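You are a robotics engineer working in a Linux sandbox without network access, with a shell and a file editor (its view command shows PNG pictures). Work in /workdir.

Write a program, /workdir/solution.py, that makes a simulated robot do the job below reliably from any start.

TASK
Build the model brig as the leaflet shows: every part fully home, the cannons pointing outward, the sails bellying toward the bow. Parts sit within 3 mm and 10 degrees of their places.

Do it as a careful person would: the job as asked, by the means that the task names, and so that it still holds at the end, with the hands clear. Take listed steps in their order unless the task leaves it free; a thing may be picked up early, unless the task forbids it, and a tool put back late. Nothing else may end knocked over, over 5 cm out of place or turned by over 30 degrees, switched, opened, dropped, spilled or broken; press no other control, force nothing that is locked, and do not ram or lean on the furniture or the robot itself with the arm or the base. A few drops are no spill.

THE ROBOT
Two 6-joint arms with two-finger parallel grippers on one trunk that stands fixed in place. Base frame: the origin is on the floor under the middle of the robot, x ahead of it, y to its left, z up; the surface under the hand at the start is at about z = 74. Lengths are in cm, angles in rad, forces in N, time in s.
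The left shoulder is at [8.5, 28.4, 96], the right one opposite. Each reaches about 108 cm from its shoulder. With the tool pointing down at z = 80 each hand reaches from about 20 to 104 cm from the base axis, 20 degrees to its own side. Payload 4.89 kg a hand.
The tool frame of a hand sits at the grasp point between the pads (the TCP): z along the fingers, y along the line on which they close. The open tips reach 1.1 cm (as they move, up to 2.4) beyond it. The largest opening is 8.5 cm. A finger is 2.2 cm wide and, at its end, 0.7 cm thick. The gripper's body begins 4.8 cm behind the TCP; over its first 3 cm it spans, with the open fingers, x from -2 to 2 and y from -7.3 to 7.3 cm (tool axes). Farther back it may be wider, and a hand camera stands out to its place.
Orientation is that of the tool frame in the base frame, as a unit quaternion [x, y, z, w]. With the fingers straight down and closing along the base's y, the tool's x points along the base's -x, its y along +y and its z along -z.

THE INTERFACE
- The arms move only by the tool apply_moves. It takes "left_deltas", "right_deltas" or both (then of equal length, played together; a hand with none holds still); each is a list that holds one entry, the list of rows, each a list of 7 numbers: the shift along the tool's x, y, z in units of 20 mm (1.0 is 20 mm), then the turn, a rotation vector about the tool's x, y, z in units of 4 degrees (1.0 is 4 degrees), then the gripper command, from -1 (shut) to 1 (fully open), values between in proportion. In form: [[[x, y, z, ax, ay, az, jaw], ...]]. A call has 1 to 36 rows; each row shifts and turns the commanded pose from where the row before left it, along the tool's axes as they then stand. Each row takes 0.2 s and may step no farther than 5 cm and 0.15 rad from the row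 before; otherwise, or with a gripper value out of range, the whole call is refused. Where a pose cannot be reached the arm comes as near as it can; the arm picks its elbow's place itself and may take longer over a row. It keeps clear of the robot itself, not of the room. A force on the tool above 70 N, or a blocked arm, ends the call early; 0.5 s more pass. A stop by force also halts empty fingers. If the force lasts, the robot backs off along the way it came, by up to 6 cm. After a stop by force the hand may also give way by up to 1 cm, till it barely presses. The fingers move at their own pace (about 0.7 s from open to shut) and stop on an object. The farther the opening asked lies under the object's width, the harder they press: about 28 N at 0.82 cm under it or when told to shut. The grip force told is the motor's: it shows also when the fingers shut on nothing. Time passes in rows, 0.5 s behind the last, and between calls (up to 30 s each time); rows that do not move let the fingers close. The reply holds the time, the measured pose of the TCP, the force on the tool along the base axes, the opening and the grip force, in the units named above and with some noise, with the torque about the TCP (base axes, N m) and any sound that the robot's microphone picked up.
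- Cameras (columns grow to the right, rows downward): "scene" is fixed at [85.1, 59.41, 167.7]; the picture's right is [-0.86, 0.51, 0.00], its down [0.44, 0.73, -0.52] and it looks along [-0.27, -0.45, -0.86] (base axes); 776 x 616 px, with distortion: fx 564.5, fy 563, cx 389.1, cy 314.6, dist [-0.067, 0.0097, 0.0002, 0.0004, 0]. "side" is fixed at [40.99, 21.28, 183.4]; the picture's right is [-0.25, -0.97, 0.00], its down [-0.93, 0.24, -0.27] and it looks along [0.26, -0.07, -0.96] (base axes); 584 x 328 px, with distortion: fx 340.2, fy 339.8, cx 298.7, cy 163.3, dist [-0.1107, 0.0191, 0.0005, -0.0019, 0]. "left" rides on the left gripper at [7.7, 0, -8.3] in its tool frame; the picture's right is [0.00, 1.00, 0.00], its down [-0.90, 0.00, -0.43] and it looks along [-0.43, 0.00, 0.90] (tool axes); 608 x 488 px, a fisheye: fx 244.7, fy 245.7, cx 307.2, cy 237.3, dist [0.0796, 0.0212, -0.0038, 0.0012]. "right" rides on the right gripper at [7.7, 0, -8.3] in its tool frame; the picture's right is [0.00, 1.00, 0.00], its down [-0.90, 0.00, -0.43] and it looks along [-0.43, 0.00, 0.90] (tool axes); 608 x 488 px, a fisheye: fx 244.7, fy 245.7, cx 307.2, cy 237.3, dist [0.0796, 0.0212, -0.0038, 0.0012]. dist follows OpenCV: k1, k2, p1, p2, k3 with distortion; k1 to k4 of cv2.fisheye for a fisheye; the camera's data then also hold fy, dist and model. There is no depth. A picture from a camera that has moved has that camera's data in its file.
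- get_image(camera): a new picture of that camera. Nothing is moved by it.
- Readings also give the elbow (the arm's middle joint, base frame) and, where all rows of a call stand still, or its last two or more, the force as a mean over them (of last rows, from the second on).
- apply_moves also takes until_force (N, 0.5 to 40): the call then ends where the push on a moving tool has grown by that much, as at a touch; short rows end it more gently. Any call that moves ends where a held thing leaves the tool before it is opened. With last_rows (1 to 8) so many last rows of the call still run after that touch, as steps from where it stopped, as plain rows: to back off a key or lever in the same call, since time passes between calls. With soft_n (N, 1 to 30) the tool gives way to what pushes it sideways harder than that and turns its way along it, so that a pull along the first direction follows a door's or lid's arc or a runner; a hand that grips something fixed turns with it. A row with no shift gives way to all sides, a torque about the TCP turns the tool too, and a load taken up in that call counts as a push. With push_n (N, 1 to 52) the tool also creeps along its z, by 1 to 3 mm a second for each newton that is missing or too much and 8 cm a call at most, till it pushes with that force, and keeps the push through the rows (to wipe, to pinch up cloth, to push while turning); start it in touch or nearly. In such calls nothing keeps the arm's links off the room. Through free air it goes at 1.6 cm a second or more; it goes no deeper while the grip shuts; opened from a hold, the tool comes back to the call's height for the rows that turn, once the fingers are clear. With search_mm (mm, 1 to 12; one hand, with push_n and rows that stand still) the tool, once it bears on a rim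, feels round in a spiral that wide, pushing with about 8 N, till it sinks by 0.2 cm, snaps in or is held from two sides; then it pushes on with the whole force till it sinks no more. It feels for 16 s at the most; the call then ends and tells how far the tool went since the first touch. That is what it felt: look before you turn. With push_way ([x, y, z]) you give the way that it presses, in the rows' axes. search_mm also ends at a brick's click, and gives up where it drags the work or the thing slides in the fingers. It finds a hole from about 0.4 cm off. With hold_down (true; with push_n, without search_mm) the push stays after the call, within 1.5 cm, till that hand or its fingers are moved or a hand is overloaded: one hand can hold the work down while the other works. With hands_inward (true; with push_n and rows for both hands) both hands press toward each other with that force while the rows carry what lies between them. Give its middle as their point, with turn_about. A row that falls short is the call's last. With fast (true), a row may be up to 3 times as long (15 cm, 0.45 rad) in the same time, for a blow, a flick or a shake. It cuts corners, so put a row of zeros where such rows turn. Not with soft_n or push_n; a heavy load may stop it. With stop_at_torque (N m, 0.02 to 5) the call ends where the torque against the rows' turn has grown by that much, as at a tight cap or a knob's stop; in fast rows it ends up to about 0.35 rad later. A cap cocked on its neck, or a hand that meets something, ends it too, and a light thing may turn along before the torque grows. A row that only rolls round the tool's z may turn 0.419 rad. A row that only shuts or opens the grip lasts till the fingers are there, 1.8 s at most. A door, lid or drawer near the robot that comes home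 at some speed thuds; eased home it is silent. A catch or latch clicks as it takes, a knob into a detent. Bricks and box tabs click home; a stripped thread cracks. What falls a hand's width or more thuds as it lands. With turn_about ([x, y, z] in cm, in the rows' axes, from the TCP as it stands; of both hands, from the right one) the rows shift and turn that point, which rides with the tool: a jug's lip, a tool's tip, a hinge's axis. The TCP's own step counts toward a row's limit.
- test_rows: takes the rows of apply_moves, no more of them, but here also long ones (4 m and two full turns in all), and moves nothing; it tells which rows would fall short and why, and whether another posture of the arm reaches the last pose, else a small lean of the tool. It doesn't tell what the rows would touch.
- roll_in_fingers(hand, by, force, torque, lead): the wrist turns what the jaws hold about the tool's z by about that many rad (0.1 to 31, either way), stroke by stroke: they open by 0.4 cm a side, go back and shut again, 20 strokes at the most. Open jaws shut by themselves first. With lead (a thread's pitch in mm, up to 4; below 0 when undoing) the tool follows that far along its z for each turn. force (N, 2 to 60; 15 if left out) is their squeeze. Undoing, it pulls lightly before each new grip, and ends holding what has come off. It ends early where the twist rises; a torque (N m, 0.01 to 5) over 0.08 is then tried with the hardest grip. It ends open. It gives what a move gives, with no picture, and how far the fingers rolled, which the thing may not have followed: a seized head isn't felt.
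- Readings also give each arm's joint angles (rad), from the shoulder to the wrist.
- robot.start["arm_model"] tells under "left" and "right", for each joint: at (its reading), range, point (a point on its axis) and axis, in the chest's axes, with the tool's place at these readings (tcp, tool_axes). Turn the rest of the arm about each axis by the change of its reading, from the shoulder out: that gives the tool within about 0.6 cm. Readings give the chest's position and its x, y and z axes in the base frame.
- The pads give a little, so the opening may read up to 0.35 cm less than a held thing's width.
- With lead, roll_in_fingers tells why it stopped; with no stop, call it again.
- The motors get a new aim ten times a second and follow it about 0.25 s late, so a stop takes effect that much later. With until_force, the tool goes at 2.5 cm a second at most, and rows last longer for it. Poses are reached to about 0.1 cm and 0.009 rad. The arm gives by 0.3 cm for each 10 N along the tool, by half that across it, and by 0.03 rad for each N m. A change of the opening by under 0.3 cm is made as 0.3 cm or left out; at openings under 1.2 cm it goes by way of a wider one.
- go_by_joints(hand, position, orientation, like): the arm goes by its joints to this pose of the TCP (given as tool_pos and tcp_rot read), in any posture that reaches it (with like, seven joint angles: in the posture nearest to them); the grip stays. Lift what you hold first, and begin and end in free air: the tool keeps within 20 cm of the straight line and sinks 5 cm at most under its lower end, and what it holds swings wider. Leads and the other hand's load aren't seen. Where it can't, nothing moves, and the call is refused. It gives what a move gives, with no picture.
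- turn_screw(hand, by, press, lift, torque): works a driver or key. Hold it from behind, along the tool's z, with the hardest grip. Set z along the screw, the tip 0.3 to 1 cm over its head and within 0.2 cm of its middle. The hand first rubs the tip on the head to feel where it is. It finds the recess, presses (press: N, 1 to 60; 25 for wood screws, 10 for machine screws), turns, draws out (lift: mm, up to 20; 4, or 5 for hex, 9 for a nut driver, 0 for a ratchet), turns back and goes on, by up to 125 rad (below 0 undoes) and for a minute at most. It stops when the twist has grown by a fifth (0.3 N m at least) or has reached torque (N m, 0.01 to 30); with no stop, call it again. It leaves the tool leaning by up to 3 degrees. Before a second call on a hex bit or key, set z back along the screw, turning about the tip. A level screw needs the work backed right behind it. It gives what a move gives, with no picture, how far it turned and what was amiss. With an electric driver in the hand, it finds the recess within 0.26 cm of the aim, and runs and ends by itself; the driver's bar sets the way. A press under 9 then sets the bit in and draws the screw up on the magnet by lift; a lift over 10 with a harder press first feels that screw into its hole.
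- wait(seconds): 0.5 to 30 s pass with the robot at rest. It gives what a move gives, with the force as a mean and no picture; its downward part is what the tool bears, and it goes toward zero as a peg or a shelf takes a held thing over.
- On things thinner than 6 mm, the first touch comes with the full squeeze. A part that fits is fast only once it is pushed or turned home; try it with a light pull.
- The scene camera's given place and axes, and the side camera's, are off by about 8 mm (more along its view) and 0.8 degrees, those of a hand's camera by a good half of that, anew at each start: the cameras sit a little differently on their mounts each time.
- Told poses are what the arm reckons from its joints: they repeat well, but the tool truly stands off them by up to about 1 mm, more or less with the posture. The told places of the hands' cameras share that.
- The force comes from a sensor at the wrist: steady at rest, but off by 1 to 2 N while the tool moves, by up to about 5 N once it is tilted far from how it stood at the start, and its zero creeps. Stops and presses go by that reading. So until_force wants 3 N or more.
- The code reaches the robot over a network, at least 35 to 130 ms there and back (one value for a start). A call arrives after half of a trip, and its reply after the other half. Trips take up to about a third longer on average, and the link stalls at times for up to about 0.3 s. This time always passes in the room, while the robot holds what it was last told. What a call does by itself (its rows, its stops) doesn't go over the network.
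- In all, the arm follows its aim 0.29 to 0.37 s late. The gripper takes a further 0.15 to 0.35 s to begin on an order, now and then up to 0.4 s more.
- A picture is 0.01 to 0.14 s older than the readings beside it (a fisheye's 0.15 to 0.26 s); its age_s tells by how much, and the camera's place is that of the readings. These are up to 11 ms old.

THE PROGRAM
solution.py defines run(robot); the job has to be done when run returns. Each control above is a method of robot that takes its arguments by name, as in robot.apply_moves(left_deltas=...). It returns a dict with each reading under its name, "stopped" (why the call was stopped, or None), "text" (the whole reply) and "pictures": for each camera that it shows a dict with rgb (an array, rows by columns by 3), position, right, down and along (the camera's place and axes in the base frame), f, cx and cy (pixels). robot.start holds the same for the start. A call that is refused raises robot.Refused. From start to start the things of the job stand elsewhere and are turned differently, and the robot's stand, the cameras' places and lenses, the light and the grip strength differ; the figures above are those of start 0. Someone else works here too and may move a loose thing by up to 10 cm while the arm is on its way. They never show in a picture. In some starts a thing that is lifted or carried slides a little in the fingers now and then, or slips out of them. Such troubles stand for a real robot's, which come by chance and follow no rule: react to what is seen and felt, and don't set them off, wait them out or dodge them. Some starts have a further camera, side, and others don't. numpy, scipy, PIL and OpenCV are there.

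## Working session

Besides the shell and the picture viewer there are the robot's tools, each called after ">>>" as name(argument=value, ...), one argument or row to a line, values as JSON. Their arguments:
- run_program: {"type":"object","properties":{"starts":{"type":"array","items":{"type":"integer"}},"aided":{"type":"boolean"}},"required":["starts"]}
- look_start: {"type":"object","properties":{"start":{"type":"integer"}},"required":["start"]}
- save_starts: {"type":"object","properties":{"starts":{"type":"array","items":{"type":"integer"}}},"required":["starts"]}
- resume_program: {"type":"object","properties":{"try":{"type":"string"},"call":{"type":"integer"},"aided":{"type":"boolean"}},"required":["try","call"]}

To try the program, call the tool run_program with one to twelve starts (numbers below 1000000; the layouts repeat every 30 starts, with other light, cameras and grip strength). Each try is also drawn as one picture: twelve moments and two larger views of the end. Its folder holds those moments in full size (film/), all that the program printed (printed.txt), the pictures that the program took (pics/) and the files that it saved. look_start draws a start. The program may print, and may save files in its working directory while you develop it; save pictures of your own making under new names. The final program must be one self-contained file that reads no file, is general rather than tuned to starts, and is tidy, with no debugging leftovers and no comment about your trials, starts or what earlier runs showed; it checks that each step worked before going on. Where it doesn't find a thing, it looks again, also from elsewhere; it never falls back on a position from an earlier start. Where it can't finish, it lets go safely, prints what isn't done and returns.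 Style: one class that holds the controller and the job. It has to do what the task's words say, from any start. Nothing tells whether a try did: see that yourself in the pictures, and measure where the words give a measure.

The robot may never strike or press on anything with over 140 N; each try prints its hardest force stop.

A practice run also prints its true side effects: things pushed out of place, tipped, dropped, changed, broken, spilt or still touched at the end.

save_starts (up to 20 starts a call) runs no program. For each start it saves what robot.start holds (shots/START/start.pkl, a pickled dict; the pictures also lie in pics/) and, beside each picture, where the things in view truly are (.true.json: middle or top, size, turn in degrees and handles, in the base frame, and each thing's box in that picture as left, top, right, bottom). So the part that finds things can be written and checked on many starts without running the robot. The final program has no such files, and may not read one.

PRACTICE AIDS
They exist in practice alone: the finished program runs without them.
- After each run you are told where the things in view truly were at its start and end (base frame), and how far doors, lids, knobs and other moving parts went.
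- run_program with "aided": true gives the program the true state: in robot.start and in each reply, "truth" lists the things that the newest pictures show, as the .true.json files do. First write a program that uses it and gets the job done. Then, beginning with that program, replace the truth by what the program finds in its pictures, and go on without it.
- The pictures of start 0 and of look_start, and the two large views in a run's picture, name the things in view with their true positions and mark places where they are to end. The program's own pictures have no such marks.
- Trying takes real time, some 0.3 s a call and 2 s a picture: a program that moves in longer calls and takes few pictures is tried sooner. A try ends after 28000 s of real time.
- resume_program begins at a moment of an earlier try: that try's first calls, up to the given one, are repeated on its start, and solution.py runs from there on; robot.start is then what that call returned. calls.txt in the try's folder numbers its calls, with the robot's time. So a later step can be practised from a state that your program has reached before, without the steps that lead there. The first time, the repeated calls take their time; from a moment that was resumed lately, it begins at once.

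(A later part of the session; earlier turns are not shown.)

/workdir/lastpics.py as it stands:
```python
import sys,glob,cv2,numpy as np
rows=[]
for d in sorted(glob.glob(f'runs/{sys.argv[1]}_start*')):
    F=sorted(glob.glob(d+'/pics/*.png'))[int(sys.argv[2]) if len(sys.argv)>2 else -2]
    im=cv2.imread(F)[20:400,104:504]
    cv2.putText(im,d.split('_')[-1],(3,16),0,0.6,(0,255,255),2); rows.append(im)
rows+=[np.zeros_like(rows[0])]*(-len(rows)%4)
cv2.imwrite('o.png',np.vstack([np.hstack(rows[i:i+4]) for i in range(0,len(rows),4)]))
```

```bash
cd /workdir; cat src/p_plan.py; cat src/q_do.py
```

```text
    # ---- choosing a grip

    def seat_place(self, seat):
        return self.hull.place @ seat.offset

    def clearance(self, thing, shift):
        """How far a part, shifted so, would keep from the other things, up to 6 cm."""
        cloud, middle = (carry(thing.place, points) + shift for points in (thing.shape.cloud, thing.shape.middle))
        return min([6] + [distance(shape, carry(inverse(place), cloud)).min() for shape, place in self.solids(thing)
                          if norm(carry(place, shape.middle) - middle) < shape.radius + thing.shape.radius + 6])

    def slides(self, thing):
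        """For each heading, the shifts by which a part can slide along the bench unhindered."""
        centre, least = carry(thing.place, thing.rest.centre), min(self.clearance(thing, 0) - 0.15, 0.5)

        def is_free(shift):
            return (self.floor(centre + shift) <= self.floor(centre) and over_mat(self.mat, centre + shift, (-2, 15))
                    and self.clearance(thing, shift) > least)

        return [list(itertools.takewhile(is_free, np.arange(0.5, 8, 0.5)[:, None] * carry(spin(Z, heading), X)))
                for heading in range(0, 360, 15)]

    def way_out(self, thing):
        """The least slide after which a part can rise without catching on anything; None if there is none."""
        def can_rise(shift, margin=0.5):
            return all(self.clearance(thing, shift + up * Z) > margin for up in np.arange(1, 9, 0.5))

        if thing.rest.stand or is_aloft(thing) or can_rise(0, min(self.clearance(thing, 0) - 0.15, 0.15)):
            return np.zeros(3)
        return next(filter(can_rise, sorted(itertools.chain(*self.slides(thing)), key=norm)), None)

    def opening_at(self, hand, tool, width, thing, extras, margin, pull):
        """The first of these extra openings with which the fingers get to the tool's pose and away; else None."""
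        shifts = [0 * Z, pull + 2.5 * Z] + [pull / 2, pull] * int(pull.any())
        if any(self.room(hand, nudged(tool, shift), width, skip=[thing]) < margin for shift in shifts):
            return None
        for extra in extras:
            if width + extra <= FULL_OPENING and all(
                    self.room(hand, tool @ pose(-back * Z), width + extra, skip=[thing]) > need
                    for back, need in ((0, 0.14), (1.2, 0.2), (3, 0.3), (6, 0.6))):
                return width + extra
        return None

    def plan(self, thing, start, goals, rise=2.0, ceiling=POOR_GRIP):
        """The best hand and grip to take a part from start to one of the goals, with `rise` of room above it."""
        kind, options = thing.kind, []
        pull = thing.pull if start is thing.place else np.zeros(3)
        if pull is None:
            return None
        grips = grips_of(kind)
        picks = start @ grips.tools

        def awkward(tools):
            tilt = np.degrees(np.arccos(np.clip(-tools[:, 2, 2], -1, 1)))
            corners = carry(tools, grips.tips)
            low = (corners[..., 2] - self.floor(corners)).min(1)
            return np.where((tilt < 68) & (low > 0.12), (tilt / 40) ** 1.5 + 0.1 * (low < 0.25), np.inf)

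        holding = grips.costs + 1.5 * (grips.tools[:, :3, 0] @ kind.eye_side < -0.1) + 0.5 * awkward(picks)
        for g, goal in enumerate(goals):
            costs = holding + awkward(goal @ grips.tools)
            options += [(costs[i], g, i) for i in np.flatnonzero(costs < ceiling)]

        @functools.cache
        def strain(hand, g, i):
            tool, up = (picks[i], kind.depth + 1) if g is None else (goals[g] @ grips.tools[i], rise)
            postures = [arm_posture(hand, p) for p in (tool, nudged(tool, up * Z), tool @ pose(-6 * Z))]
            if not all(postures) or max(abs(p.roll) for p in postures) > 2.85:
                return np.inf
            spare = min(p.spare for p in postures)
            failures = sum(g is None and by == hand and angle_between(tool, other) < 25 for by, other in kind.failed)
            return np.inf if spare < 1.2 else 1 / spare + 0.02 * abs(postures[0].roll) + 0.6 * failures ** 1.6

        @functools.cache
        def opening(hand, g, i):
            tool, extras = (picks[i], (1.6, 0.8)) if g is None else (goals[g] @ grips.tools[i], (0.9, 0.5))
            margin = 0.12 if ceiling <= GOOD_GRIP else 0.05
            return self.opening_at(hand, tool, grips.widths[i], thing, extras, margin, pull * (g is None))

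        best = None
        for cost, g, i in sorted(options):
            if best and cost >= best.cost - 0.12:
                break
            for hand in HANDS:
                limit = (best.cost if best else ceiling) - cost - strain(hand, None, i)
                if (limit > 0 and grip_fits(kind, i) and strain(hand, g, i) < limit
                        and opening(hand, None, i) and opening(hand, g, i)):
                    best = Record(cost=cost + strain(hand, None, i) + strain(hand, g, i), thing=thing, hand=hand,
                                  tool=grips.tools[i], width=grips.widths[i], index=g, goal=goals[g], seat=None,
                                  opening=opening(hand, None, i), release=opening(hand, g, i), pull=pull)
        return best

    def plan_seating(self, thing, start, seats, ceiling):
        """The best plan that takes a part from start straight into one of these seats."""
        choices = [(seat, variant) for seat in seats for variant in thing.kind.variants]
        plan = self.plan(thing, start, [self.seat_place(seat) @ variant for seat, variant in choices],
                         thing.kind.depth + 2, ceiling)
        if plan:
            plan.seat, plan.variant = choices[plan.index]
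        return plan

    def free_places(self, thing):
        """Poses in which a part could be laid on the barest spot of the mat that both hands reach."""
        spots = carry(self.mat, level_grid((0, 0), 2 * MAT_HALF - 9, 1.5, 0).reshape(-1, 3))
        apart = KDTree(self.obstacles([thing])[:, :2]).query(spots[:, :2])[0]
        merit = np.minimum(apart, thing.shape.radius + 7) - 0.06 * norm(spots - (55, 0, MAT_TOP))
        spot = spots[(merit + 2 * over_mat(self.mat, spots, (2 - EDGE_BERTH, 0))).argmax()]
        return [pose(spot) @ spin(Z, yaw) @ rest.place
                for rest in rests_of(thing.kind) if not rest.stand for yaw in range(0, 360, 45)]

    def plan_relay(self, thing, seats):
        """The first move for a part that no good grip takes straight to a seat: mostly, to lay it otherwise."""
        kind = thing.kind
        kind.dead_ends.append(Record(kind=kind, place=thing.place))
        places = [place for place in self.free_places(thing)
                  if not any(lie_alike(Record(kind=kind, place=place), other) for other in kind.dead_ends)]
        for ceiling in (GOOD_GRIP, POOR_GRIP):
            ready = [place for place in places if self.plan_seating(thing, place, seats, ceiling - 0.3)]
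            plan = self.plan_seating(thing, thing.place, seats, ceiling) or self.plan(thing, thing.place, ready)
            if plan:
                return plan
        while places:
            plan = self.plan(thing, thing.place, places)
            if not plan or self.plan(thing, places.pop(plan.index), ready):
                return plan
        return None

    def plan_clearing(self, thing):
        """A plan that takes a loose neighbour out of a part's way."""
        for other in sorted(self.loose(), key=lambda other: norm(other.place[:3, 3] - thing.place[:3, 3])):
            if other is not thing and not other.rest.stand and norm(other.place[:3, 3] - thing.place[:3, 3]) < 10:
                other.pull = self.way_out(other)
                plan = self.plan(other, other.place, self.free_places(other))
                if plan:
                    return plan
        return None

    def plan_stroke(self, thing, start, shift):
        """A hand and its first pose for a stroke of the shut fingers along the bench that meets this part alone."""
        for lean, toward, yaw in itertools.product((0, 25, 45), range(0, 360, 45), range(-135, 181, 45)):
            tool = spin(Z, toward) @ spin(Y, lean) @ spin(Z, yaw - toward) @ DOWN
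            tool[:3, 3] = *start[:2], self.floor(start) + 0.3 + 0.02 * lean
            tool = tool @ pose(-tip_of(0) * Z)
            checks = [(tool @ pose(-back * Z), []) for back in (0, 1.5, 3, 6)]
            checks += [(nudged(tool, third / 3 * shift), [thing]) for third in (1, 2, 3)]
            for hand in HANDS * (lean > 0 or toward == 0):
                if all(self.room(hand, p, 0, skip=skip) > 0.15 for p, skip in checks):
                    return Record(hand=hand, tool=tool, start=start, shift=shift)
        return None

    def plan_push(self, thing):
        """A stroke that pushes a part toward the open; None if there is none."""
        cloud, centre = carry(thing.place, thing.shape.cloud), carry(thing.place, thing.rest.centre)
        shifts = [shift for run in self.slides(thing) for shift in run[4::5]]
        for shift in sorted(shifts, key=lambda shift: -self.clearance(thing, shift)):
            way = unit(shift)
            line = cloud[abs((cloud - centre) @ np.cross(Z, way)) < 1.4]
            start = centre + (((line - centre) @ way).min() - 1.6) * way
            untried = all(norm(start - other) > 0.7 for other in self.pushed_from)
            plan = untried and self.plan_stroke(thing, start, shift + way)
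            if plan:
                return plan
        return None

    def next_move(self, seats):
        """The best plan toward filling one of these seats, with what lies on the ship first; None if there is none."""
        parts = self.loose(seats[0].kind)
        for part in parts:
            part.pull = self.way_out(part)
        plans = list(filter(None, [self.plan_relay(part, seats) for part in parts if is_aloft(part)]))
        # The hand can bring a fallen sail to the aft mast only, so the fore mast is rigged first.
        seats = seats[:1] if seats[0].kind.stand else seats
        plans = plans or list(filter(None, [self.plan_seating(part, part.place, seats, GOOD_GRIP) for part in parts]))
        if plans:
            return min(plans, key=lambda plan: plan.cost)
        detours = itertools.chain((self.plan_relay(part, seats) for part in parts), map(self.plan_clearing, parts))
        return next(filter(None, detours), None)

    # ---- handling a part

    def approach(self, plan):
        """Goes to just above a part. Tells whether it and its neighbours still lie as they did."""
        thing, was = plan.thing, plan.thing.place
        if not self.travel(plan.hand, was @ plan.tool @ pose(-6 * Z), plan.opening):
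            return False
        view = self.snap(plan.hand)
        gone = self.forget_gone([view])
        if gone:
            self.rescan(gone[0].place[:3, 3], gone[0].kind)
            return False
        others = self.solids(thing)
        place, share = fit_part(thing, [view], others)
        if share > 0.25 and not thing.upright:
            place = fit_part(thing, [view] + thing.views, others)[0]
        self.note('approach', share, inverse(was) @ place)
        thing.sure = share > 0.25 and norm(place[:3, 3] - was[:3, 3]) < 0.8 and angle_between(place, was) < 12
        thing.sure &= all(fit_part(other, [view], others)[1] < share + 0.03 for other in look_alikes(thing))
        if thing.sure:
            self.relocate(thing, place)
        return thing.sure

    def grasp(self, plan):
        """Takes up a part from just above it. Tells whether it is in the hand."""
        thing, hand = plan.thing, plan.hand
        tool, thing.sure = thing.place @ plan.tool, False
        above = tool @ pose(-3 * Z)
        descent = between(self.tool(hand), above, 0.5) + between(above, tool, 0.5) + [tool]
        if self.follow(hand, descent, until_force=8) and norm(self.tool(hand)[:3, 3] - tool[:3, 3]) < 0.4:
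            self.set_jaw(hand, 0)
            if abs(self.width(hand) - plan.width + 0.1) < 0.4:
                grip, meant = inverse(self.tool(hand)) @ thing.place, inverse(plan.tool)
                grip = swing(grip[:3, :3] @ meant[1, :3], Y) @ pose(-tip_of(plan.width) * Z) @ grip
                thing.grip = pose((0, meant[1, 3] - grip[1, 3], tip_of(plan.width))) @ grip
                thing.width, self.load[hand] = self.width(hand), thing
                self.remove(thing)
                if plan.pull.any():
                    self.move(hand, nudged(self.tool(hand), plan.pull + 0.2 * Z), 0.5, until_force=8)
                self.move(hand, nudged(self.tool(hand), max(thing.kind.depth + 0.8, 2) * Z), 0.6)
                return True
            self.set_jaw(hand, plan.opening)
        self.move(hand, self.tool(hand) @ pose(-6 * Z))
        return False

    def draw_in(self, hand):
        """Brings a load that is near the table's edge inward while it is still low, as far as the way is clear."""
        tool, load = self.tool(hand), self.load[hand]
        short = EDGE_BERTH - MAT_HALF[0] - carry(inverse(self.mat) @ tool @ load.grip, load.rest.centre)[0]
        need = min(self.room(hand, tool, load.width, load) - 0.1, 1.0)

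        def clear_run(way):
            poses = (nudged(tool, far * way) for far in np.arange(1, short, 0.5))
            return list(itertools.takewhile(lambda p: self.room(hand, p, load.width, load) > need, poses))

        ways = [self.mat[:3, :3] @ (1, aside, slope) for aside in np.linspace(-1.6, 1.6, 9) for slope in (0, 0.5, 1.2)]
        longest = max(map(clear_run, sorted(ways, key=norm)), key=len)
        if longest and self.holds(hand):
            self.move(hand, longest[-1], 1.5)

    def holds(self, hand):
        """Whether the hand's load is still between its fingers as it was."""
        return abs(self.width(hand) - self.load[hand].width) < 0.25

    def is_empty(self, hand):
        """Whether the fingers shut on nothing."""
        self.set_jaw(hand, 0)
        return self.width(hand) < 0.15

    def refit_load(self, hand, view, below):
        """Fits the held part to the hand's picture; it may have tipped, or slid as far as there is room below it."""
        thing, tool, fits = self.load[hand], self.tool(hand), []
        pads = carry(tool, 1.5 * Z)
        slips = np.array(list(itertools.product(range(-1, 2), range(-1, 8), range(-4, 5))))
        for slip in slips[(abs(slips) @ (1, 0.7, 1) <= 5) & (slips[:, 1] <= max(round(below / 0.3), 0))]:
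            aside, down, tip = slip * (0.25, 0.3, np.radians(4))
            guess = nudged(tool @ thing.grip, aside * tool[:3, 0] - down * Z, tip * tool[:3, 1], pads)
            stiffness = springs((0.1, 0.04, 0.1 if down else 0.02), (0.4, 2 if tip else 1, 1), tool)
            place, share = fit_edges(thing.shape, guess, [view], stiffness, self.solids(), pads)
            fits.append(Record(place=place, merit=share - 0.07 * any(slip) - 0.04 * np.count_nonzero(slip)))
            self.note(fits[-1].__dict__.update(slip=slip))
        thing.grip = inverse(tool) @ max(fits, key=lambda fit: fit.merit).place
        self.note('load', *[f'{f.slip} {f.merit:.2f}' for f in sorted(fits, key=lambda fit: -fit.merit)[:3]])

    def sight_seat(self, seat, view, hand):
        """Where this hand's picture shows a seat, by the deck or by the mast under it; None if it does not."""
        load, hull = self.load[hand], self.hull.place
        others = self.solids(self.hull, *[other.part for other in seat.under])
        others.append((load.shape, self.tool(hand) @ load.grip))
        if not seat.under:
            return self.seat_place(seat) if self.sight_deck(view, self.seat_place(seat)[:3, 3], others) else None
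        rig, fits = make_shape(pieces_on(seat.under), 0.3), []
        for shift in 0.2 * np.array([0 * X, X, -X, Y, -Y]):
            place, share = fit_edges(rig, nudged(hull, shift), [view], springs((0.2, 0.2, 0.02), [0.02] * 3), others,
                                     reaches=(5, 3, 2, 1.5))
            fits.append(Record(place=place, merit=share - 0.3 * norm(shift)))
        best = max(fits, key=lambda fit: fit.merit)
        self.note('support', best.merit, (best.place - hull)[:2, 3])
        return best.place @ seat.offset if best.merit > 0.3 else None

    def settle_at(self, hand, goal, up):
        """Comes down on a pose exactly; small steps stick, so a miss is made good from higher up."""
        self.move(hand, goal, 0.5)
        for _ in range(2):
            miss = goal[:3, 3] - self.tool(hand)[:3, 3]
            if norm(miss - (miss @ up) * up) < 0.04 and angle_between(self.tool(hand), goal) < 0.4:
                break
            above = nudged(goal, up)
            self.follow(hand, [above, above] + between(above, goal, 0.5) + [goal])

    def press(self, hand, way, force, **options):
        tool = self.tool(hand)
        self.follow(hand, [tool, tool], push_n=force, push_way=[float(v) for v in way @ tool[:3, :3]], **options)

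    def push_home(self, hand, place, search):
        """Lowers the held part into a seat by touch and pushes it home. Tells whether it went in."""
        thing, up = self.load[hand], place[:3, 2]
        foot, engaged = thing.shape.corners[thing.shape.corners[:, 2] == 0], 0.2 + thing.kind.depth / 3

        def gap():
            return carry(inverse(place) @ self.tool(hand) @ thing.grip, foot)[:, 2].max()

        self.move(hand, nudged(self.tool(hand), -(gap() + 0.5) * up), 0.1 + thing.kind.depth / 20, until_force=6)
        self.note('touch', gap())
        if gap() > 0.2 and self.holds(hand):
            self.press(hand, -up, 12, search_mm=search)
            self.note('searched', gap())
        for force in (15, 30):
            if not self.holds(hand):
                break
            self.press(hand, -up, force)
            self.press(hand, -up, 2)
            self.refit_load(hand, self.snap(hand), gap())
            self.note('pushed', force, gap())
            if not 0.12 < gap() < engaged:
                break
        return self.holds(hand) and -1 < gap() < engaged

    def insert(self, plan):
        """Sets the held part into its seat, feeling wider at each attempt. Tells whether it is home."""
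        thing, hand, depth = plan.thing, plan.hand, plan.seat.kind.depth
        hover = depth + (2.3 if thing.shape.corners[:, 2].max() > 5 else 1.6)

        def tool_at(place, height):
            return place @ pose(height * Z) @ plan.variant @ inverse(thing.grip)

        for attempt, search in enumerate((3, 5, 5, 7)):
            above = tool_at(self.seat_place(plan.seat), hover + attempt)
            if not (self.holds(hand) and self.travel(hand, above) and self.holds(hand)):
                break
            view = self.snap(hand)
            self.refit_load(hand, view, hover - depth)
            place = self.sight_seat(plan.seat, view, hand)
            if attempt == 0 and (place is None or norm((place - self.seat_place(plan.seat))[:3, 3]) > 0.35):
                self.refind_ship(hand)
                continue
            place = self.seat_place(plan.seat) if place is None else place
            self.settle_at(hand, tool_at(place, depth + 0.4), place[:3, 2])
            if self.push_home(hand, place, search):
                return True
            self.move(hand, nudged(self.tool(hand), (tool_at(place, hover) - self.tool(hand))[2, 3] * Z), 0.5)
        return False

    def release(self, hand, place, opening):
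        """Lets the held part go, where it stands at this place, and draws the hand away."""
        thing, self.load[hand] = self.load[hand], None
        thing.place = place
        self.add(thing)
        self.set_jaw(hand, opening)
        self.move(hand, self.tool(hand) @ pose(-6 * Z), 1.5)

    def set_down(self, hand, place, opening):
        """Lays the held part down at a place, or puts it back on its stand there, by touch."""
        thing = self.load[hand]
        depth = thing.kind.depth if thing.rest.stand and place is thing.place else 0
        hovers = [nudged(place, (depth + height) * Z) @ inverse(thing.grip) for height in (1.5, 7)]
        if any(not self.is_empty(hand) and self.travel(hand, hover) for hover in hovers) and self.holds(hand):
            self.refit_load(hand, self.snap(hand), 1.5)
            self.settle_at(hand, nudged(place, (depth + 1) * Z) @ inverse(thing.grip), Z)
            if depth:
                self.push_home(hand, place, 5)
        if not self.is_empty(hand):
            corners = carry(self.tool(hand) @ thing.grip, thing.shape.corners)
            self.move(hand, nudged(self.tool(hand), (TABLE_TOP - 0.5 - corners[:, 2].min()) * Z), 0.2, until_force=4)
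            self.release(hand, self.tool(hand) @ thing.grip, max(opening, self.width(hand) + 0.5))

    def push_free(self, thing):
        """Pushes a part that the fingers do not get hold of toward the open. Tells whether it could."""
        plan = not thing.rest.stand and not is_aloft(thing) and self.plan_push(thing)
        if not plan or not self.travel(plan.hand, plan.tool @ pose(-6 * Z), 0):
            return False
        self.pushed_from.append(plan.start)
        if self.move(plan.hand, plan.tool, 0.5, until_force=6):
            self.move(plan.hand, nudged(plan.tool, plan.shift), 0.5, until_force=8)
            self.relocate(thing, nudged(thing.place, 0.8 * (self.tool(plan.hand) - plan.tool)[:3, 3]))
        self.move(plan.hand, self.tool(plan.hand) @ pose(-6 * Z))
        thing.sure = False
        return True

    def shows(self, thing, views, bar=0.0):
        """How far above this bar a fitted part shows, the right way round, in these pictures or else in closer ones."""
        def margin(views):
            right, wrong = (clarity(thing.shape, thing.place @ spin(Z, turn), views, self.solids(thing))
                            for turn in (0, 180))
            self.note('shows', thing.kind.name, wrong, right, bar)
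            return max(right - bar, 0) if right > wrong - 0.6 else 0

        return margin(views) or margin(self.look_round(carry(thing.place, thing.shape.middle), 20, 25))

    def pat_down(self, hand, thing):
        """Presses on a part in a pocket with the shut fingertips. Tells whether its top is where it should be."""
        height = next(width for axis, width, *_ in thing.kind.faces if axis is Z)
        tool = swing(self.tool(hand)[:3, 2], -Z) @ self.tool(hand)
        tool[:3, 3] = carry(thing.place, (height + tip_of(0)) * Z)
        self.set_jaw(hand, 0)
        for turn in (0, 90, -90, 180):
            top = tool @ spin(Z, turn)
            if self.room(hand, top, 0, skip=[thing]) > 0.2 and self.travel(hand, nudged(top, 1.2 * Z)):
                self.move(hand, nudged(top, -0.6 * Z), 0.12, until_force=8)
                proud = (self.tool(hand) - top)[2, 3]
                self.note('proud', thing.kind.name, proud)
                self.move(hand, nudged(top, 4 * Z))
                return abs(proud) < 0.22
        return True

    def carry_out(self, plan):
        """Takes a part to its seat, or to where it is laid down on the way. Tells whether that worked."""
        thing, hand = plan.thing, plan.hand
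        if not self.approach(plan) or not self.grasp(plan):
            return False
        self.draw_in(hand)
        if plan.seat and self.insert(plan):
            self.release(hand, self.seat_place(plan.seat), plan.release)
            thing.clarity = self.shows(thing, [self.snap(hand)])
            if not thing.clarity:
                self.remove(thing)
                self.rescan(thing.place[:3, 3], thing.kind)
            elif thing.kind.depth > 1 or self.pat_down(hand, thing):
                thing.loose, plan.seat.part = False, thing
            return not thing.loose
        self.set_down(hand, *((thing.place, plan.opening) if plan.seat else (plan.goal, plan.release)))
        if self.load[hand]:
            self.load[hand], lost = None, self.tool(hand)[:3, 3]
            self.set_jaw(hand, 4)
            self.rescan(lost, thing.kind)
            self.search(thing.kind)
        return not plan.seat and norm((thing.place - plan.goal)[:3, 3]) < 3

    # ---- the build

    def fill(self, seats):
        """Carries out one step of the leaflet. Tells whether all its seats are filled."""
        kind, second_looks = seats[0].kind, 1
        for _ in range(14 + 4 * len(seats)):
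            free = [seat for seat in seats if seat.part is None]
            if not free:
                break
            for _ in range(2):
                if not self.loose(kind):
                    self.search(kind)
                for thing in self.loose(kind):
                    if not thing.sure:
                        self.examine(thing)
            plan = self.next_move(free)
            if plan:
                tried = plan.hand, plan.thing.place @ plan.tool
                kind.failed = [] if self.carry_out(plan) else kind.failed + [tried]
                if len(kind.failed) % 4 == 3 and any(thing is plan.thing for thing in self.loose()):
                    self.push_free(plan.thing)
            elif kind.failed:
                kind.failed, kind.dead_ends = [], []
            elif not any(map(self.push_free, self.loose(kind))):
                if not (second_looks and self.loose(kind)):
                    break
                second_looks -= 1
                for thing in self.loose(kind):
                    thing.sure = False
        return all(seat.part for seat in seats)

    def inspect(self):
        """Looks the ship over from the top down; a seat whose part does not show is empty. Tells whether none is."""
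        views, borne = self.look_round(carry(self.hull.place, 8 * Z), 30, 30), set()
        for seat in self.seats[::-1]:
            if id(seat) in borne or self.shows(seat.part, views, seat.part.clarity / 3):
                borne.update(map(id, seat.under))
            else:
                self.remove(seat.part)
                seat.part = None
        return all(seat.part for seat in self.seats)

    def build(self):
        try:
            for _ in range(2 if self.survey() else 0):
                if not all(map(self.fill, self.steps)) or self.inspect():
                    break
        except self.robot.Refused as refusal:
            print('The robot refused a move:', refusal)
        for hand in HANDS:
            if self.load[hand]:
                self.set_down(hand, self.load[hand].place, 0)
            self.park(hand)
        undone = [seat.kind.name for seat in self.seats if seat.part is None]
        print('Not fitted: ' + ', '.join(undone) if undone else 'The brig is built.')
```

```bash
cd /workdir; python3 lastpics.py 042 -2; cat t73.py
```

```text
from t71 import *
import collections
def parked(h):
    s=1 if h=='left' else -1
    return pose((38,62*s,106))@spin(Z,40*s)@DOWN
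def real(k,rest,place,rng,bias):
    c=carry(place,rest.centre)
    if place[2,2]>0.99: return nudged(place,rng.normal(size=3)*(0.1,0.1,0.02),rng.normal()*0.03*Z,c)
    p=nudged(place,rng.normal(size=3)*(0.1,0.1,0),bias*place[:3,1]+rng.normal(size=3)*0.015,c)
    p[2,3]-=carry(p,k.shape.cloud)[:,2].min()-MAT_TOP+rng.normal()*0.03+0.03
    return p
def trial(step,x0,y0,seed,verbose=False):
    rng=np.random.default_rng(seed)
    n=len(make_seats(make_kinds())[step]) if 0 else (4,1,1,1,2,2,2,2,2)[step]
    filled=1 if step in (5,7) else rng.integers(n)
    b=world(step,filled,(x0-hull[0,3],y0-hull[1,3],0)); k=b.steps[step][0].kind; seats=b.steps[step][filled:]
    k.grips,k.rests=CACHE.get(k.name,(None,None)); 
    if k.rests:
        for r in k.rests: r.kind=k
    rests=[r for r in rests_of(k) if not r.stand]; grips_of(k); CACHE[k.name]=k.grips,k.rests
    bias=np.radians(rng.uniform(-3.5,3.5))
    def put(place):
        rest=max(rests,key=lambda r:max(r.place[2,:3]@v[:3,:3]@place[2,:3] for v in k.variants))
        t=Record(kind=k,shape=k.shape,place=real(k,rest,place,rng,bias),loose=True,rest=rest,upright=place[2,2]>0.99,sure=True); b.add(t); return t
    while 1:
        rest=rests[rng.integers(len(rests))]; yr=(-10,40) if step in (5,7) else (-40,40)
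        t=put(pose(carry(b.mat,np.array([rng.uniform(-15,12),rng.uniform(*yr),0])))@spin(Z,rng.uniform(0,360))@rest.place)
        if b.clearance(t,0)>0.3: break
        b.remove(t)
    out=[f'{k.name} {x0} {y0} s{seed} rest{[r is rest for r in rests].index(True)} {(t.place-b.hull.place)[:2,3].round()}']
    for it in range(8):
        p=b.next_move(seats)
        if not p:
            if k.failed: k.failed=[]; k.dead_ends=[]; out.append('clr'); continue
            q=b.plan_push(t); DRAW.append((b.obstacles([t]).copy(),carry(t.place,t.shape.cloud),q,b.hull.place))
            if not q: return False,out+['NOPLAN']
            b.pushed_from.append(q.start); b.relocate(t,nudged(t.place,0.8*q.shift)); out.append('push'); continue
        tried=p.hand,t.place@p.tool; at(b,p.hand,parked(p.hand),p.opening); o=HANDS[p.hand=='left']; at(b,o,parked(o),2)
        tag=('S' if p.seat else 'R')+p.hand[0]+f'{p.cost:.1f}'
        if not b.route(p.hand,t.place@p.tool@pose(-6*Z)):
            if verbose: return b,p
            k.failed.append(tried); out.append(tag+'!approach'); continue
        goal,r=carry_route(b,p); b.load[p.hand]=None
        if not r and not p.seat:
            b.load[p.hand]=t; r=b.route(p.hand,nudged(goal,5.5*Z)); b.load[p.hand]=None
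        if not r:
            if verbose: b.load[p.hand]=t; return b,p,goal
            k.failed.append(tried); out.append(tag+'!carry'); b.add(t); continue
        out.append(tag); k.failed=[]
        if p.seat: return True,out
        t=put(p.goal)
    return False,out
CACHE={}; DRAW=[]
if __name__=='__main__':
    steps=eval(sys.argv[1]); reps=int(sys.argv[2]); c=collections.Counter()
    for step in steps:
        for i,(x0,y0,rep) in enumerate(itertools.product((60,65,70,75,80),(-3.4,1.6,6.6,11.6,16.6),range(reps))):
            DRAW.clear(); ok,out=trial(step,x0,y0,1000*step+int(x0*7+y0*3)+10000*rep); c[step,ok]+=1
            if not ok or len(out)>3 or '!' in ''.join(out): print('ok  ' if ok else 'FAIL',*out,flush=True)
    print(c,time.process_time())
```

View /workdir/o.png

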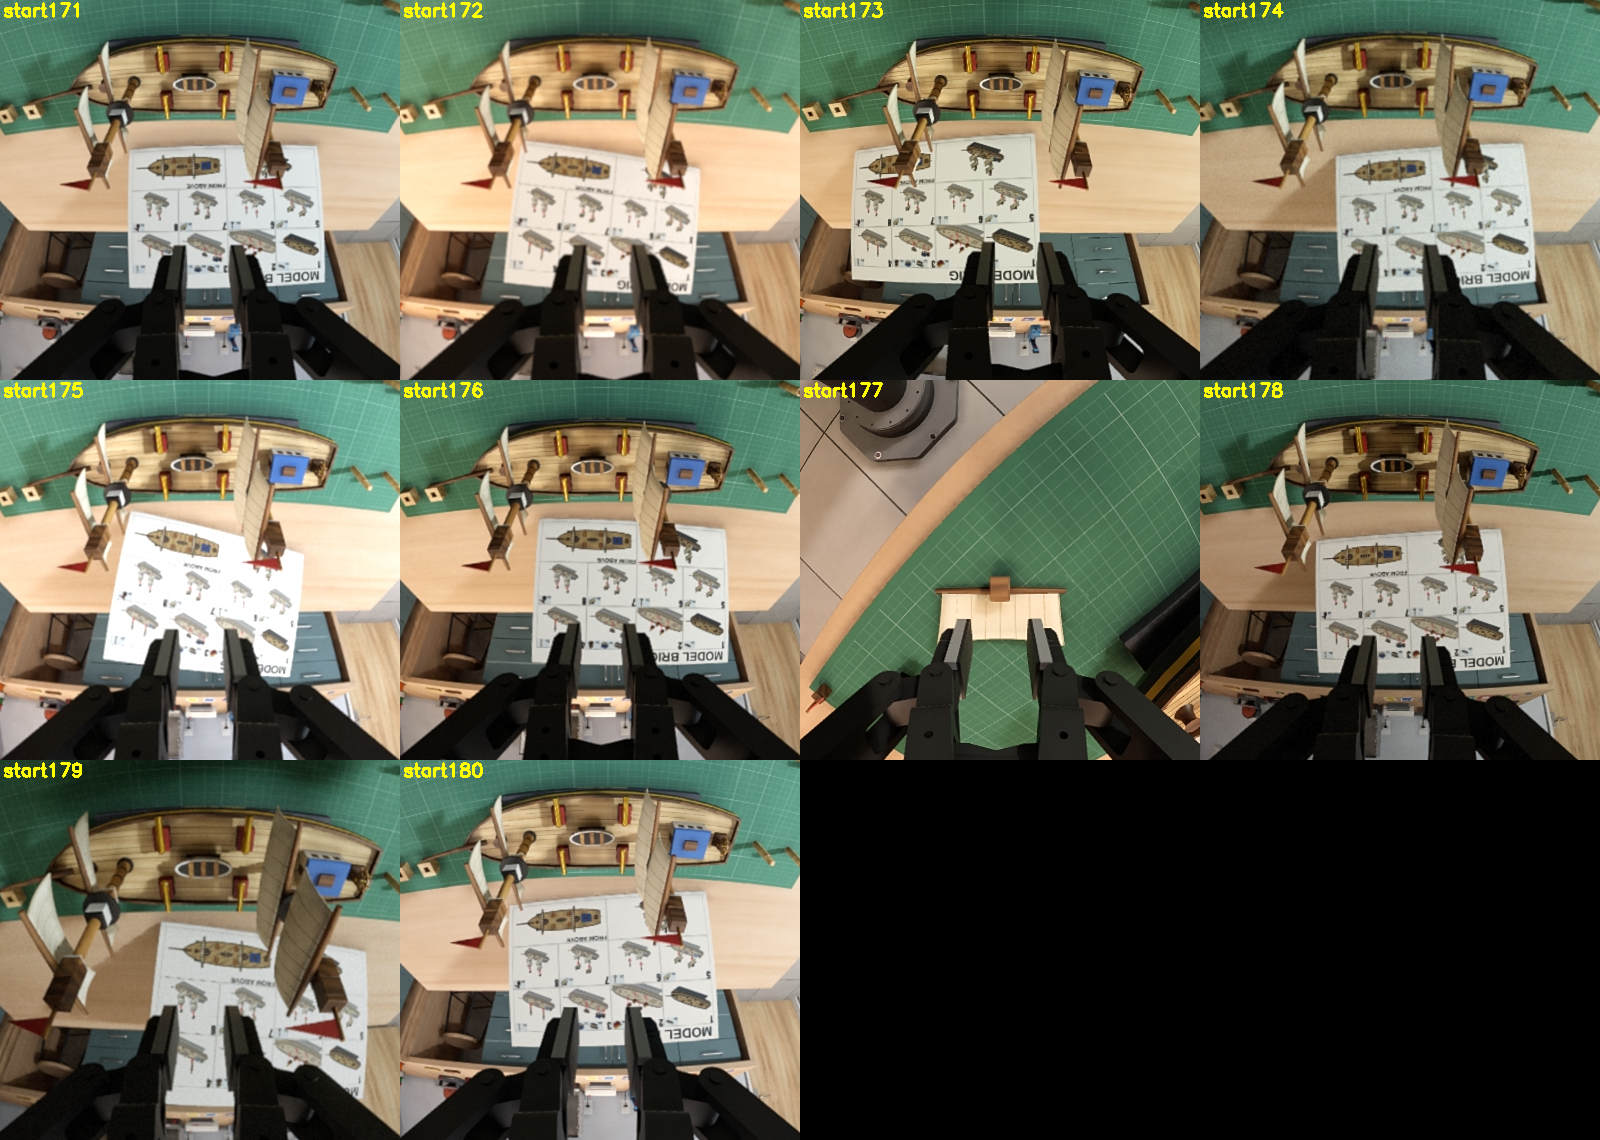

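```bash
cd /workdir; cp solution.py /tmp/sol15.py; cat t71.py | head -40; (timeout 560 python3 t73.py "[0,1,2,3]" 1 > sA.txt 2>&1 &) ; timeout 560 python3 t73.py "[4,6,8]" 1 > sB.txt 2>&1; sleep 5; cat sA.txt sB.txt
```

```text
from t61 import *
import os
run='042_start177'
def base():
    if not os.path.exists('c177.pkl'):
        P,M,hull,views,mat,others=setup(run)
        kinds=make_kinds(); wanted=[s.kind for st in make_seats(kinds) for s in st]
        found=find_parts(wanted,views,bench_ground(mat,mat[:3,3],MAT_HALF+13),others)
        pickle.dump((P,M,hull,mat,others[1][1],[(t.kind.name,t.place) for t in found]),open('c177.pkl','wb'))
    return pickle.load(open('c177.pkl','rb'))
P,M,hull,mat,leaf,found=base()
def world(step=7,filled=1,shift=(0,0,0)):
    S=pose(shift)
    b=BrigBuilder(Record(start={})); b.note=lambda *a:0
    b.hull.place=S@hull; b.add(b.hull); b.mat=S@mat; b.add(fixture(make_shape(leaflet_pieces(),1.2),S@leaf))
    done=[st[0].kind.name for st in b.steps[:step+1]]
    for s in list(itertools.chain(*b.steps[:step]))+b.steps[step][:filled]:
        s.part=Record(kind=s.kind,shape=s.kind.shape,place=b.seat_place(s),loose=False); b.add(s.part)
    for n,p in found:
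        k=b.kinds[n]; p=S@p
        if k.stand: b.add(fixture(k.stand.shape,p@k.stand.place))
        if n not in done:
            b.add(Record(kind=k,shape=k.shape,place=p,loose=True,rest=rests_of(k)[-1] if k.stand else max(rests_of(k),key=lambda r:r.place[2,2]),upright=not k.stand,sure=True))
    return b
def V(idx,w=0):
    vs=[view(P[i],M[P[i]['cam']]) for i in idx]
    for v in vs: v.screens=[(hand_solid(w).screen,v.told@inverse(CAMPOSE))]
    return vs
def at(b,hand,tool,w):
    b.reading[hand+'_tool_pos']=tool[:3,3]; b.reading[hand+'_tcp_rot']=Rotation.from_matrix(tool[:3,:3]).as_quat(); b.reading[hand+'_grip_width']=w; b.jaw[hand]=w
def why(hand,tool):
    side = 1 if hand == 'right' else -1
    base, along = np.array([6.0, -42.0 * side, 96.0]), tool[:3, 2]
    wrist = tool[:3, 3] - 24.2 * along
    x, y, _ = wrist - base
    azimuth = np.arctan2(y, x) - side * np.arcsin(13.4 / np.hypot(x, y))
    outward, left = np.array([np.cos(azimuth), np.sin(azimuth), 0]), np.array([-np.sin(azimuth), np.cos(azimuth), 0])
    link = np.cross(along, left); n=norm(link); link=unit(link)
    bend = wrist - 10 * link - 13.4 * side * left
    return f'{bool(arm_posture(hand,tool))} n {n:.2f} span {norm(bend-base):.1f} roll {np.arctan2(tool[:3, 1] @ link, -tool[:3, 0] @ link):.2f} out {link@outward:.2f} wrist {wrist.round(0)}'
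ok   cannon 60 -3.4 s409 rest1 [-19.  29.] Rl2.8 Rr5.2 Sr0.6
FAIL cannon 60 11.6 s454 rest3 [-20. -16.] Rl0.1!approach Rl0.1!approach Rl0.1!approach Rl0.1!approach Rl0.1!approach Rl0.1!approach Rl0.1!approach Rl0.1!approach
ok   cannon 60 16.6 s469 rest3 [-14. -25.] Rl3.9 Rl4.5 Sl0.6
ok   cannon 65 -3.4 s444 rest2 [  4. -28.] push Rr4.0 Rr4.6 Sl0.6
ok   cannon 65 1.6 s459 rest5 [-17.  29.] push Rl3.0 Sr2.6
ok   cannon 65 6.6 s474 rest2 [-12.   3.] Rr4.0 Rr4.8 Sl0.6
ok   cannon 65 11.6 s489 rest1 [ -5. -20.] Rl3.6 Rl4.8 Sl0.6
ok   cannon 70 -3.4 s479 rest1 [ -5. -28.] Rr3.3 Rl5.1 Sr0.6
FAIL mast 60 11.6 s4454 rest0 [ 1. 27.] push push push NOPLAN
FAIL mast 60 16.6 s4469 rest0 [ -7. -24.] Rr0.6!carry Rl0.6!carry Rr0.6!carry Rr1.2!carry Rl1.2!carry Rr1.2!carry Rr1.8!carry Rr2.4!carry
FAIL mast 65 -3.4 s4444 rest0 [ 7. 12.] NOPLAN
ok   mast 65 1.6 s4459 rest0 [-7. 19.] push Rl1.7 Sr2.3
ok   mast 70 -3.4 s4479 rest0 [ -0. -30.] push Rr3.1 Sr1.9
ok   mast 70 11.6 s4524 rest0 [10. 14.] push Rl2.0 Sl2.3
ok   mast 75 6.6 s4544 rest0 [-8. 22.] push push Rl1.6 Sr1.9
ok   topmast 60 -3.4 s6409 rest0 [-12.   3.] push Rl4.1 Sr0.1
ok   topmast 60 6.6 s6439 rest2 [-10.  15.] Rl1.8 Rl4.0 Sl0.1
ok   topmast 60 11.6 s6454 rest2 [-12.  20.] Rl2.4 Rr1.8 Rl4.0 Sr0.1
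ok   topmast 70 1.6 s6494 rest0 [-2. 21.] Rl1.8 Rl3.8 Sl0.1
ok   topmast 75 1.6 s6529 rest2 [  8. -21.] Rr1.9 Rr3.9!approach Rl4.0 Sr0.1
ok   topmast 75 6.6 s6544 rest1 [-13.  40.] push Rl2.3 Rr4.3 Sl0.2
ok   topmast 75 11.6 s6559 rest1 [-2. 27.] Rl2.5 Rl3.9 Sl0.1
ok   topmast 75 16.6 s6574 rest0 [-20. -27.] Rr1.7 Rr3.8 Sl0.1
ok   topmast 80 6.6 s6579 rest1 [ -7. -42.] Rr2.5 Rl4.4 Sl0.3
ok   topmast 80 16.6 s6609 rest2 [-6. 33.] Rl1.9 Rr1.8 Rr4.1 Sl0.2
ok   pennant 60 -3.4 s8409 rest2 [  2. -43.] Rr1.0 Rl3.2 Sr0.3
ok   pennant 60 11.6 s8454 rest0 [  3. -23.] push Rr1.1 Rr2.8 Sl0.3
ok   pennant 65 6.6 s8474 rest0 [  4. -17.] push Rr2.9 Rr2.8 Sr0.3
ok   pennant 75 -3.4 s8514 rest4 [  3. -18.] push push Rr0.4 Sl1.2
Counter({(6, True): 25, (8, True): 25, (4, True): 22, (4, False): 3}) 519.861790016
```

```bash
cd /workdir; sed -n 40,80p t71.py; cat t74.py; cat t78.py; cat src/m_job.py
```

```text
    return f'{bool(arm_posture(hand,tool))} n {n:.2f} span {norm(bend-base):.1f} roll {np.arctan2(tool[:3, 1] @ link, -tool[:3, 0] @ link):.2f} out {link@outward:.2f} wrist {wrist.round(0)}'
def carry_route(b,p):
    t=p.thing; t.grip=inverse(p.tool); t.width=p.width; b.load[p.hand]=t; b.remove(t)
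    at(b,p.hand,nudged(t.place@p.tool,max(t.kind.depth+0.8,2)*Z+p.pull),p.width)
    hover=t.kind.depth+(2.3 if t.shape.corners[:,2].max()>5 else 1.6)
    goal=b.seat_place(p.seat)@pose(hover*Z)@p.variant@p.tool if p.seat else nudged(p.goal,1.5*Z)@p.tool
    b.move=lambda h,g,*a,**k: at(b,h,g,b.width(h)) or True
    return goal,b.route(p.hand,goal) or b.step_out(p.hand) and b.route(p.hand,goal)
if __name__=='__main__':
  for idx in ((97,98,99),(102,103,104)):
    b=world(); k=b.kinds['narrow sail']; vs=V(idx,2.4)
    t,=b.discover(vs,bench_ground(mat,np.array([60,-4,75.]),7),k); print(t.place.round(2),t.share)
    p=b.next_move([b.steps[7][1]]); print(p.hand,p.cost,bool(p.seat),p.tool.round(2))
    goal,r=carry_route(b,p); print('route',r and len(r)); print(b.tool(p.hand).round(2),why(p.hand,b.tool(p.hand))); print(goal.round(2),why(p.hand,goal))
    for up in range(-4,22,2): q=nudged(goal,up*Z); print(up,why(p.hand,q),round(b.room(p.hand,q,p.width,t),2),round(b.room(p.hand,q,p.width),2))
from t73 import *
for a in eval(sys.argv[1]):
    r=trial(*a,verbose=True)
    if len(r)<3: print(a,'->',r if isinstance(r[0],bool) else 'approach'); continue
    b,p,goal=r; t=p.thing; s=b.tool(p.hand); print('##',a,p.hand,bool(p.seat),p.tool[:3,2].round(2),p.pull)
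    print(' start',s[:3,3].round(1),s[:3,2].round(2),why(p.hand,s),round(b.room(p.hand,s,p.width,t),2))
    print('  up',[(round(b.room(p.hand,nudged(s,u*Z),p.width,t),1)) for u in range(0,30,2)])
    print(' goal',goal[:3,3].round(1),goal[:3,2].round(2),why(p.hand,goal),round(b.room(p.hand,goal,p.width,t),2))
    print('  up',[(round(b.room(p.hand,nudged(goal,u*Z),p.width,t),1)) for u in range(0,30,2)])
    for z in (110,):
      A,B=b.raised(p.hand,s,z),b.raised(p.hand,goal,z)
      print('  z',z,[(round(b.room(p.hand,q,p.width,t),1)) for q in between(A,B,2)])
from t73 import *
ims=[]
for a in eval(sys.argv[1]):
    DRAW.clear(); print(trial(*a))
    for O,C,q,h in DRAW[:4]:
        im=np.zeros((400,400,3),np.uint8); c=DRAW[0][1].mean(0)
        px=lambda p:(int(200-(p[1]-c[1])*10),int(200-(p[0]-c[0])*10))
        for p in O: cv2.circle(im,px(p),0,(255,int(np.clip((p[2]-74)*25,0,255)),80),1)
        for p in C: cv2.circle(im,px(p),0,(0,255,255),1)
        if q: cv2.arrowedLine(im,px(q.start),px(q.start+q.shift),(0,0,255),2)
        cv2.putText(im,str(a),(3,14),0,0.5,(255,255,255),1); ims.append(im)
sheet(ims,4)
# -------------------------------------------------------------------------------- the job

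def fixture(shape, place):
    return Record(kind=None, shape=shape, place=place, loose=False)


class BrigBuilder:
    """Drives both arms and builds the brig."""

    def __init__(self, robot):
        self.robot, self.reading = robot, robot.start
        self.kinds = make_kinds()
        self.steps = make_seats(self.kinds)
        self.seats = list(itertools.chain(*self.steps))
        self.jaw = dict.fromkeys(HANDS, FULL_OPENING)
        self.mount = dict.fromkeys(HANDS, np.eye(4))
        self.load = dict.fromkeys(HANDS)
        self.hull = fixture(make_shape(hull_pieces(), 0.5), None)
        self.mat = None
        self.things = []
        self.cloud = None
        self.pushed_from = []

    # ---- the robot

    def tool(self, hand):
        tool = pose(self.reading[hand + '_tool_pos'])
        tool[:3, :3] = Rotation.from_quat(self.reading[hand + '_tcp_rot']).as_matrix()
        return tool

    def width(self, hand):
        return self.reading[hand + '_grip_width']

    def follow(self, hand, poses, **options):
        """Takes the tool through these poses, one to a row. Tells whether it got through unstopped."""
        jaw = float(np.clip(2 * self.jaw[hand] / FULL_OPENING - 1, -1, 1))
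        steps = [inverse(a) @ b for a, b in zip([self.tool(hand)] + poses, poses)]
        rows = [[*map(float, step[:3, 3] / 2), *map(float, np.degrees(turn_of(step)) / 4), jaw] for step in steps]
        for first in range(0, len(rows), 36):
            self.reading = self.robot.apply_moves(**{hand + '_deltas': [rows[first:first + 36]]}, **options)
            if self.reading['stopped']:
                return False
        return True

    def move(self, hand, goal, stride=2.0, **options):
        return self.follow(hand, between(self.tool(hand), goal, stride) + [goal], **options)

    def set_jaw(self, hand, opening):
        self.jaw[hand] = min(opening, FULL_OPENING)
        self.follow(hand, [self.tool(hand)])

    def view_of(self, hand, picture):
        screens = [(hand_solid(self.width(hand)).screen, self.tool(hand))]
        other = HANDS[hand == 'left']
        return make_view(picture, self.mount[hand], screens + [(hand_solid(self.width(other)), self.tool(other))])

    def snap(self, hand):
        return self.view_of(hand, self.robot.get_image(camera=hand)['pictures'][hand])

    # ---- what is in the way

    def add(self, thing):
        self.things.append(thing)
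        self.cloud = None

    def remove(self, thing):
        self.things = [other for other in self.things if other is not thing]
        self.cloud = None
        if thing.loose:
            thing.kind.last_seen = [thing.place]

    def relocate(self, thing, place):
        thing.place, self.cloud = place, None

    def solids(self, *skip):
        return [(thing.shape, thing.place) for thing in self.things if not any(thing is s for s in skip)]

    def floor(self, points):
        """The height of the mat or the table under these points."""
        if self.mat is None:
            return np.full(points.shape[:-1], MAT_TOP)
        return np.where(over_mat(self.mat, points, 0.25), MAT_TOP, TABLE_TOP)

    def obstacles(self, skip=()):
        """Points all over the known things."""
        key = tuple(map(id, skip))
        self.cloud = self.cloud or {}
        if key not in self.cloud:
            clouds = [carry(place, shape.cloud) for shape, place in self.solids(*skip)]
            self.cloud[key] = np.vstack(clouds + [np.zeros((1, 3))]).astype(np.float32)
        return self.cloud[key]

    def room(self, hand, tool, opening, load=None, skip=()):
        """How far arm, hand and load would keep from everything, up to 3 cm; below 0 if out of reach."""
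        posture = arm_posture(hand, tool)
        if posture is None:
            return -1.0
        room, cloud = 3.0, self.obstacles(skip)
        bodies = [(hand_solid(opening), tool)] + ([(load.shape, tool @ load.grip)] if load else [])
        for solid, place in bodies:
            corners = carry(place, solid.corners)
            room = min(room, (corners[:, 2] - self.floor(corners)).min())
            near = cloud[cloud[:, 2] > corners[:, 2].min() - room]
            near = carry(inverse(place).astype(np.float32), near)
            near = near[((near > solid.corners.min(0) - room) & (near < solid.corners.max(0) + room)).all(1)]
            if len(near):
                room = min(room, distance(solid, near).min())
        lowest = posture.joints[:, 2].min()
        near = cloud[cloud[:, 2] > lowest - 10][::3]
        for a, b in zip(posture.joints, posture.joints[1:]):
            along = np.clip((near - a) @ (b - a) / norm(b - a) ** 2, 0, 1)
            room = min(room, norm(near - a - along[:, None] * (b - a)).min(initial=99) - 7)
        return min(room, lowest - MAT_TOP - 8)

    # ---- getting about

    def raised(self, hand, tool, height):
        """This pose at that height, drawn in toward the arm's foot as far as its reach demands."""
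        inward = unit(np.array([6, 42 if hand == 'left' else -42, 0]) - tool[:3, 3] * (1, 1, 0))
        poses = (nudged(tool, max(height - tool[2, 3], 0) * Z + pull * inward) for pull in range(0, 30, 2))
        return next((p for p in poses if arm_posture(hand, p)), tool)

    def route(self, hand, goal):
        """A clear way to the goal, as low as it may be; None if there is none."""
        start, load = self.tool(hand), self.load[hand]
        opening = self.width(hand) if load else max(self.width(hand), self.jaw[hand])
        ends = [(end[:3, 3], self.room(hand, end, opening, load)) for end in (start, goal)]

        def reachable(poses):
            postures = [arm_posture(hand, p) for p in poses]
            return all(postures) and all(abs(a.roll - b.roll) < 1 for a, b in zip(postures, postures[1:]))

        @functools.cache
        def leg(i, j):
            a, b = stops[i], stops[j]
            if np.allclose(a, b):
                return [], []
            for winding in (0, -1, 1):
                poses = between(a, b, 2.0, winding)
                if reachable([a] * bool(arm_posture(hand, a)) + poses):
                    checks = [[p, None] for first in range(4) for p in poses[first::4]]
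                    return between(a, b, 3.5 if load else 4.5, winding) + [b], checks
            return None

        def clear(checks, margin):
            for check in checks:
                if check[1] is None:
                    check[1] = self.room(hand, check[0], opening, load)
                if check[1] < min(margin, *[room - 0.1 + margin / 8 * norm(check[0][:3, 3] - at) for at, room in ends]):
                    return False
            return True

        stops, ways = [start, goal], [(0, 1)]
        for z in np.arange(min(start[2, 3], goal[2, 3]) + 3, 126, 4):
            n = len(stops)
            front = pose((max(45, self.mat[0, 3] - 8) if load else 45, (start[1, 3] + goal[1, 3]) / 2, z)) @ DOWN
            stops += [self.raised(hand, start, z), self.raised(hand, goal, z), front]
            ways.insert(n // 3 + 1, (0, n, n + 1, 1))
            ways += [(0, n, n + 2, n + 1, 1)] * int(z > 100)
        for margin, way in itertools.product((1.8, 0.9, 0.3), ways):
            legs = [leg(i, j) for i, j in zip(way, way[1:])]
            if all(legs) and all(clear(checks, margin) for _, checks in legs):
                return [p for poses, _ in legs for p in poses] + [goal]
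        return None

    def step_out(self, hand):
        """Eases a hand that has no room above it toward the open. Tells whether it did."""
        def room(way):
            return [self.room(hand, nudged(self.tool(hand), far * way), self.width(hand), self.load[hand])
                    for far in (1, 2.5, 5, 10, 15)]

        if min(room(Z)) > 1:
            return False
        way = max(ROUND[ROUND[:, 2] > 0], key=lambda way: sum(room(way)) + 5 * min(room(way)))
        return self.move(hand, nudged(self.tool(hand), 5 * way), 0.5, until_force=8)

    def go(self, hand, goal):
        """Follows a clear way to a pose. Tells whether there was one and nothing stopped the hand."""
        poses = self.route(hand, goal) or (self.step_out(hand) and self.route(hand, goal))
        return bool(poses) and self.follow(hand, poses)

    def park(self, hand):
        """Takes a hand to its own side, out of the other's way."""
        side = 1 if hand == 'left' else -1
        goal = pose((38, 62 * side, 106)) @ spin(Z, 40 * side) @ DOWN
        return norm(self.tool(hand)[:3, 3] - goal[:3, 3]) < 3 or self.go(hand, goal)

    def travel(self, hand, goal, opening=None):
        """Goes to a pose by a clear way, once the other hand is aside. Tells whether it arrived."""
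        if opening is not None:
            self.jaw[hand] = min(opening, FULL_OPENING)
        if not self.park(HANDS[hand == 'left']) or not self.go(hand, goal):
            return False
        return norm(self.tool(hand)[:3, 3] - goal[:3, 3]) < 1.5 and angle_between(self.tool(hand), goal) < 3

    def look(self, hand, target, away, yaw, tilt=0, past=()):
        """A picture of the target, from the clear pose nearest to the one asked for that sees past these solids."""
        poses = []
        for turn, lean, more in itertools.product((0, 25, -25, 50, -50), (0, 12, 24, 36, -12, -24), (0, 4, 8, 14)):
            tool = aiming(target, away + more, yaw + turn, tilt + lean)
            hidden = any(hides(solid, carry(inverse(place), target[None]), carry(inverse(place) @ tool, CAMERA), 0.2)[0]
                         for solid, place in past)
            poses.append((abs(turn) / 25 + abs(lean) / 12 + more / 4 + 10 * hidden, tool))
        for _, tool in sorted(poses, key=lambda entry: entry[0]):
            if self.room(hand, tool, self.jaw[hand]) > 2.5 and self.travel(hand, tool):
                return self.snap(hand)
        return None
```

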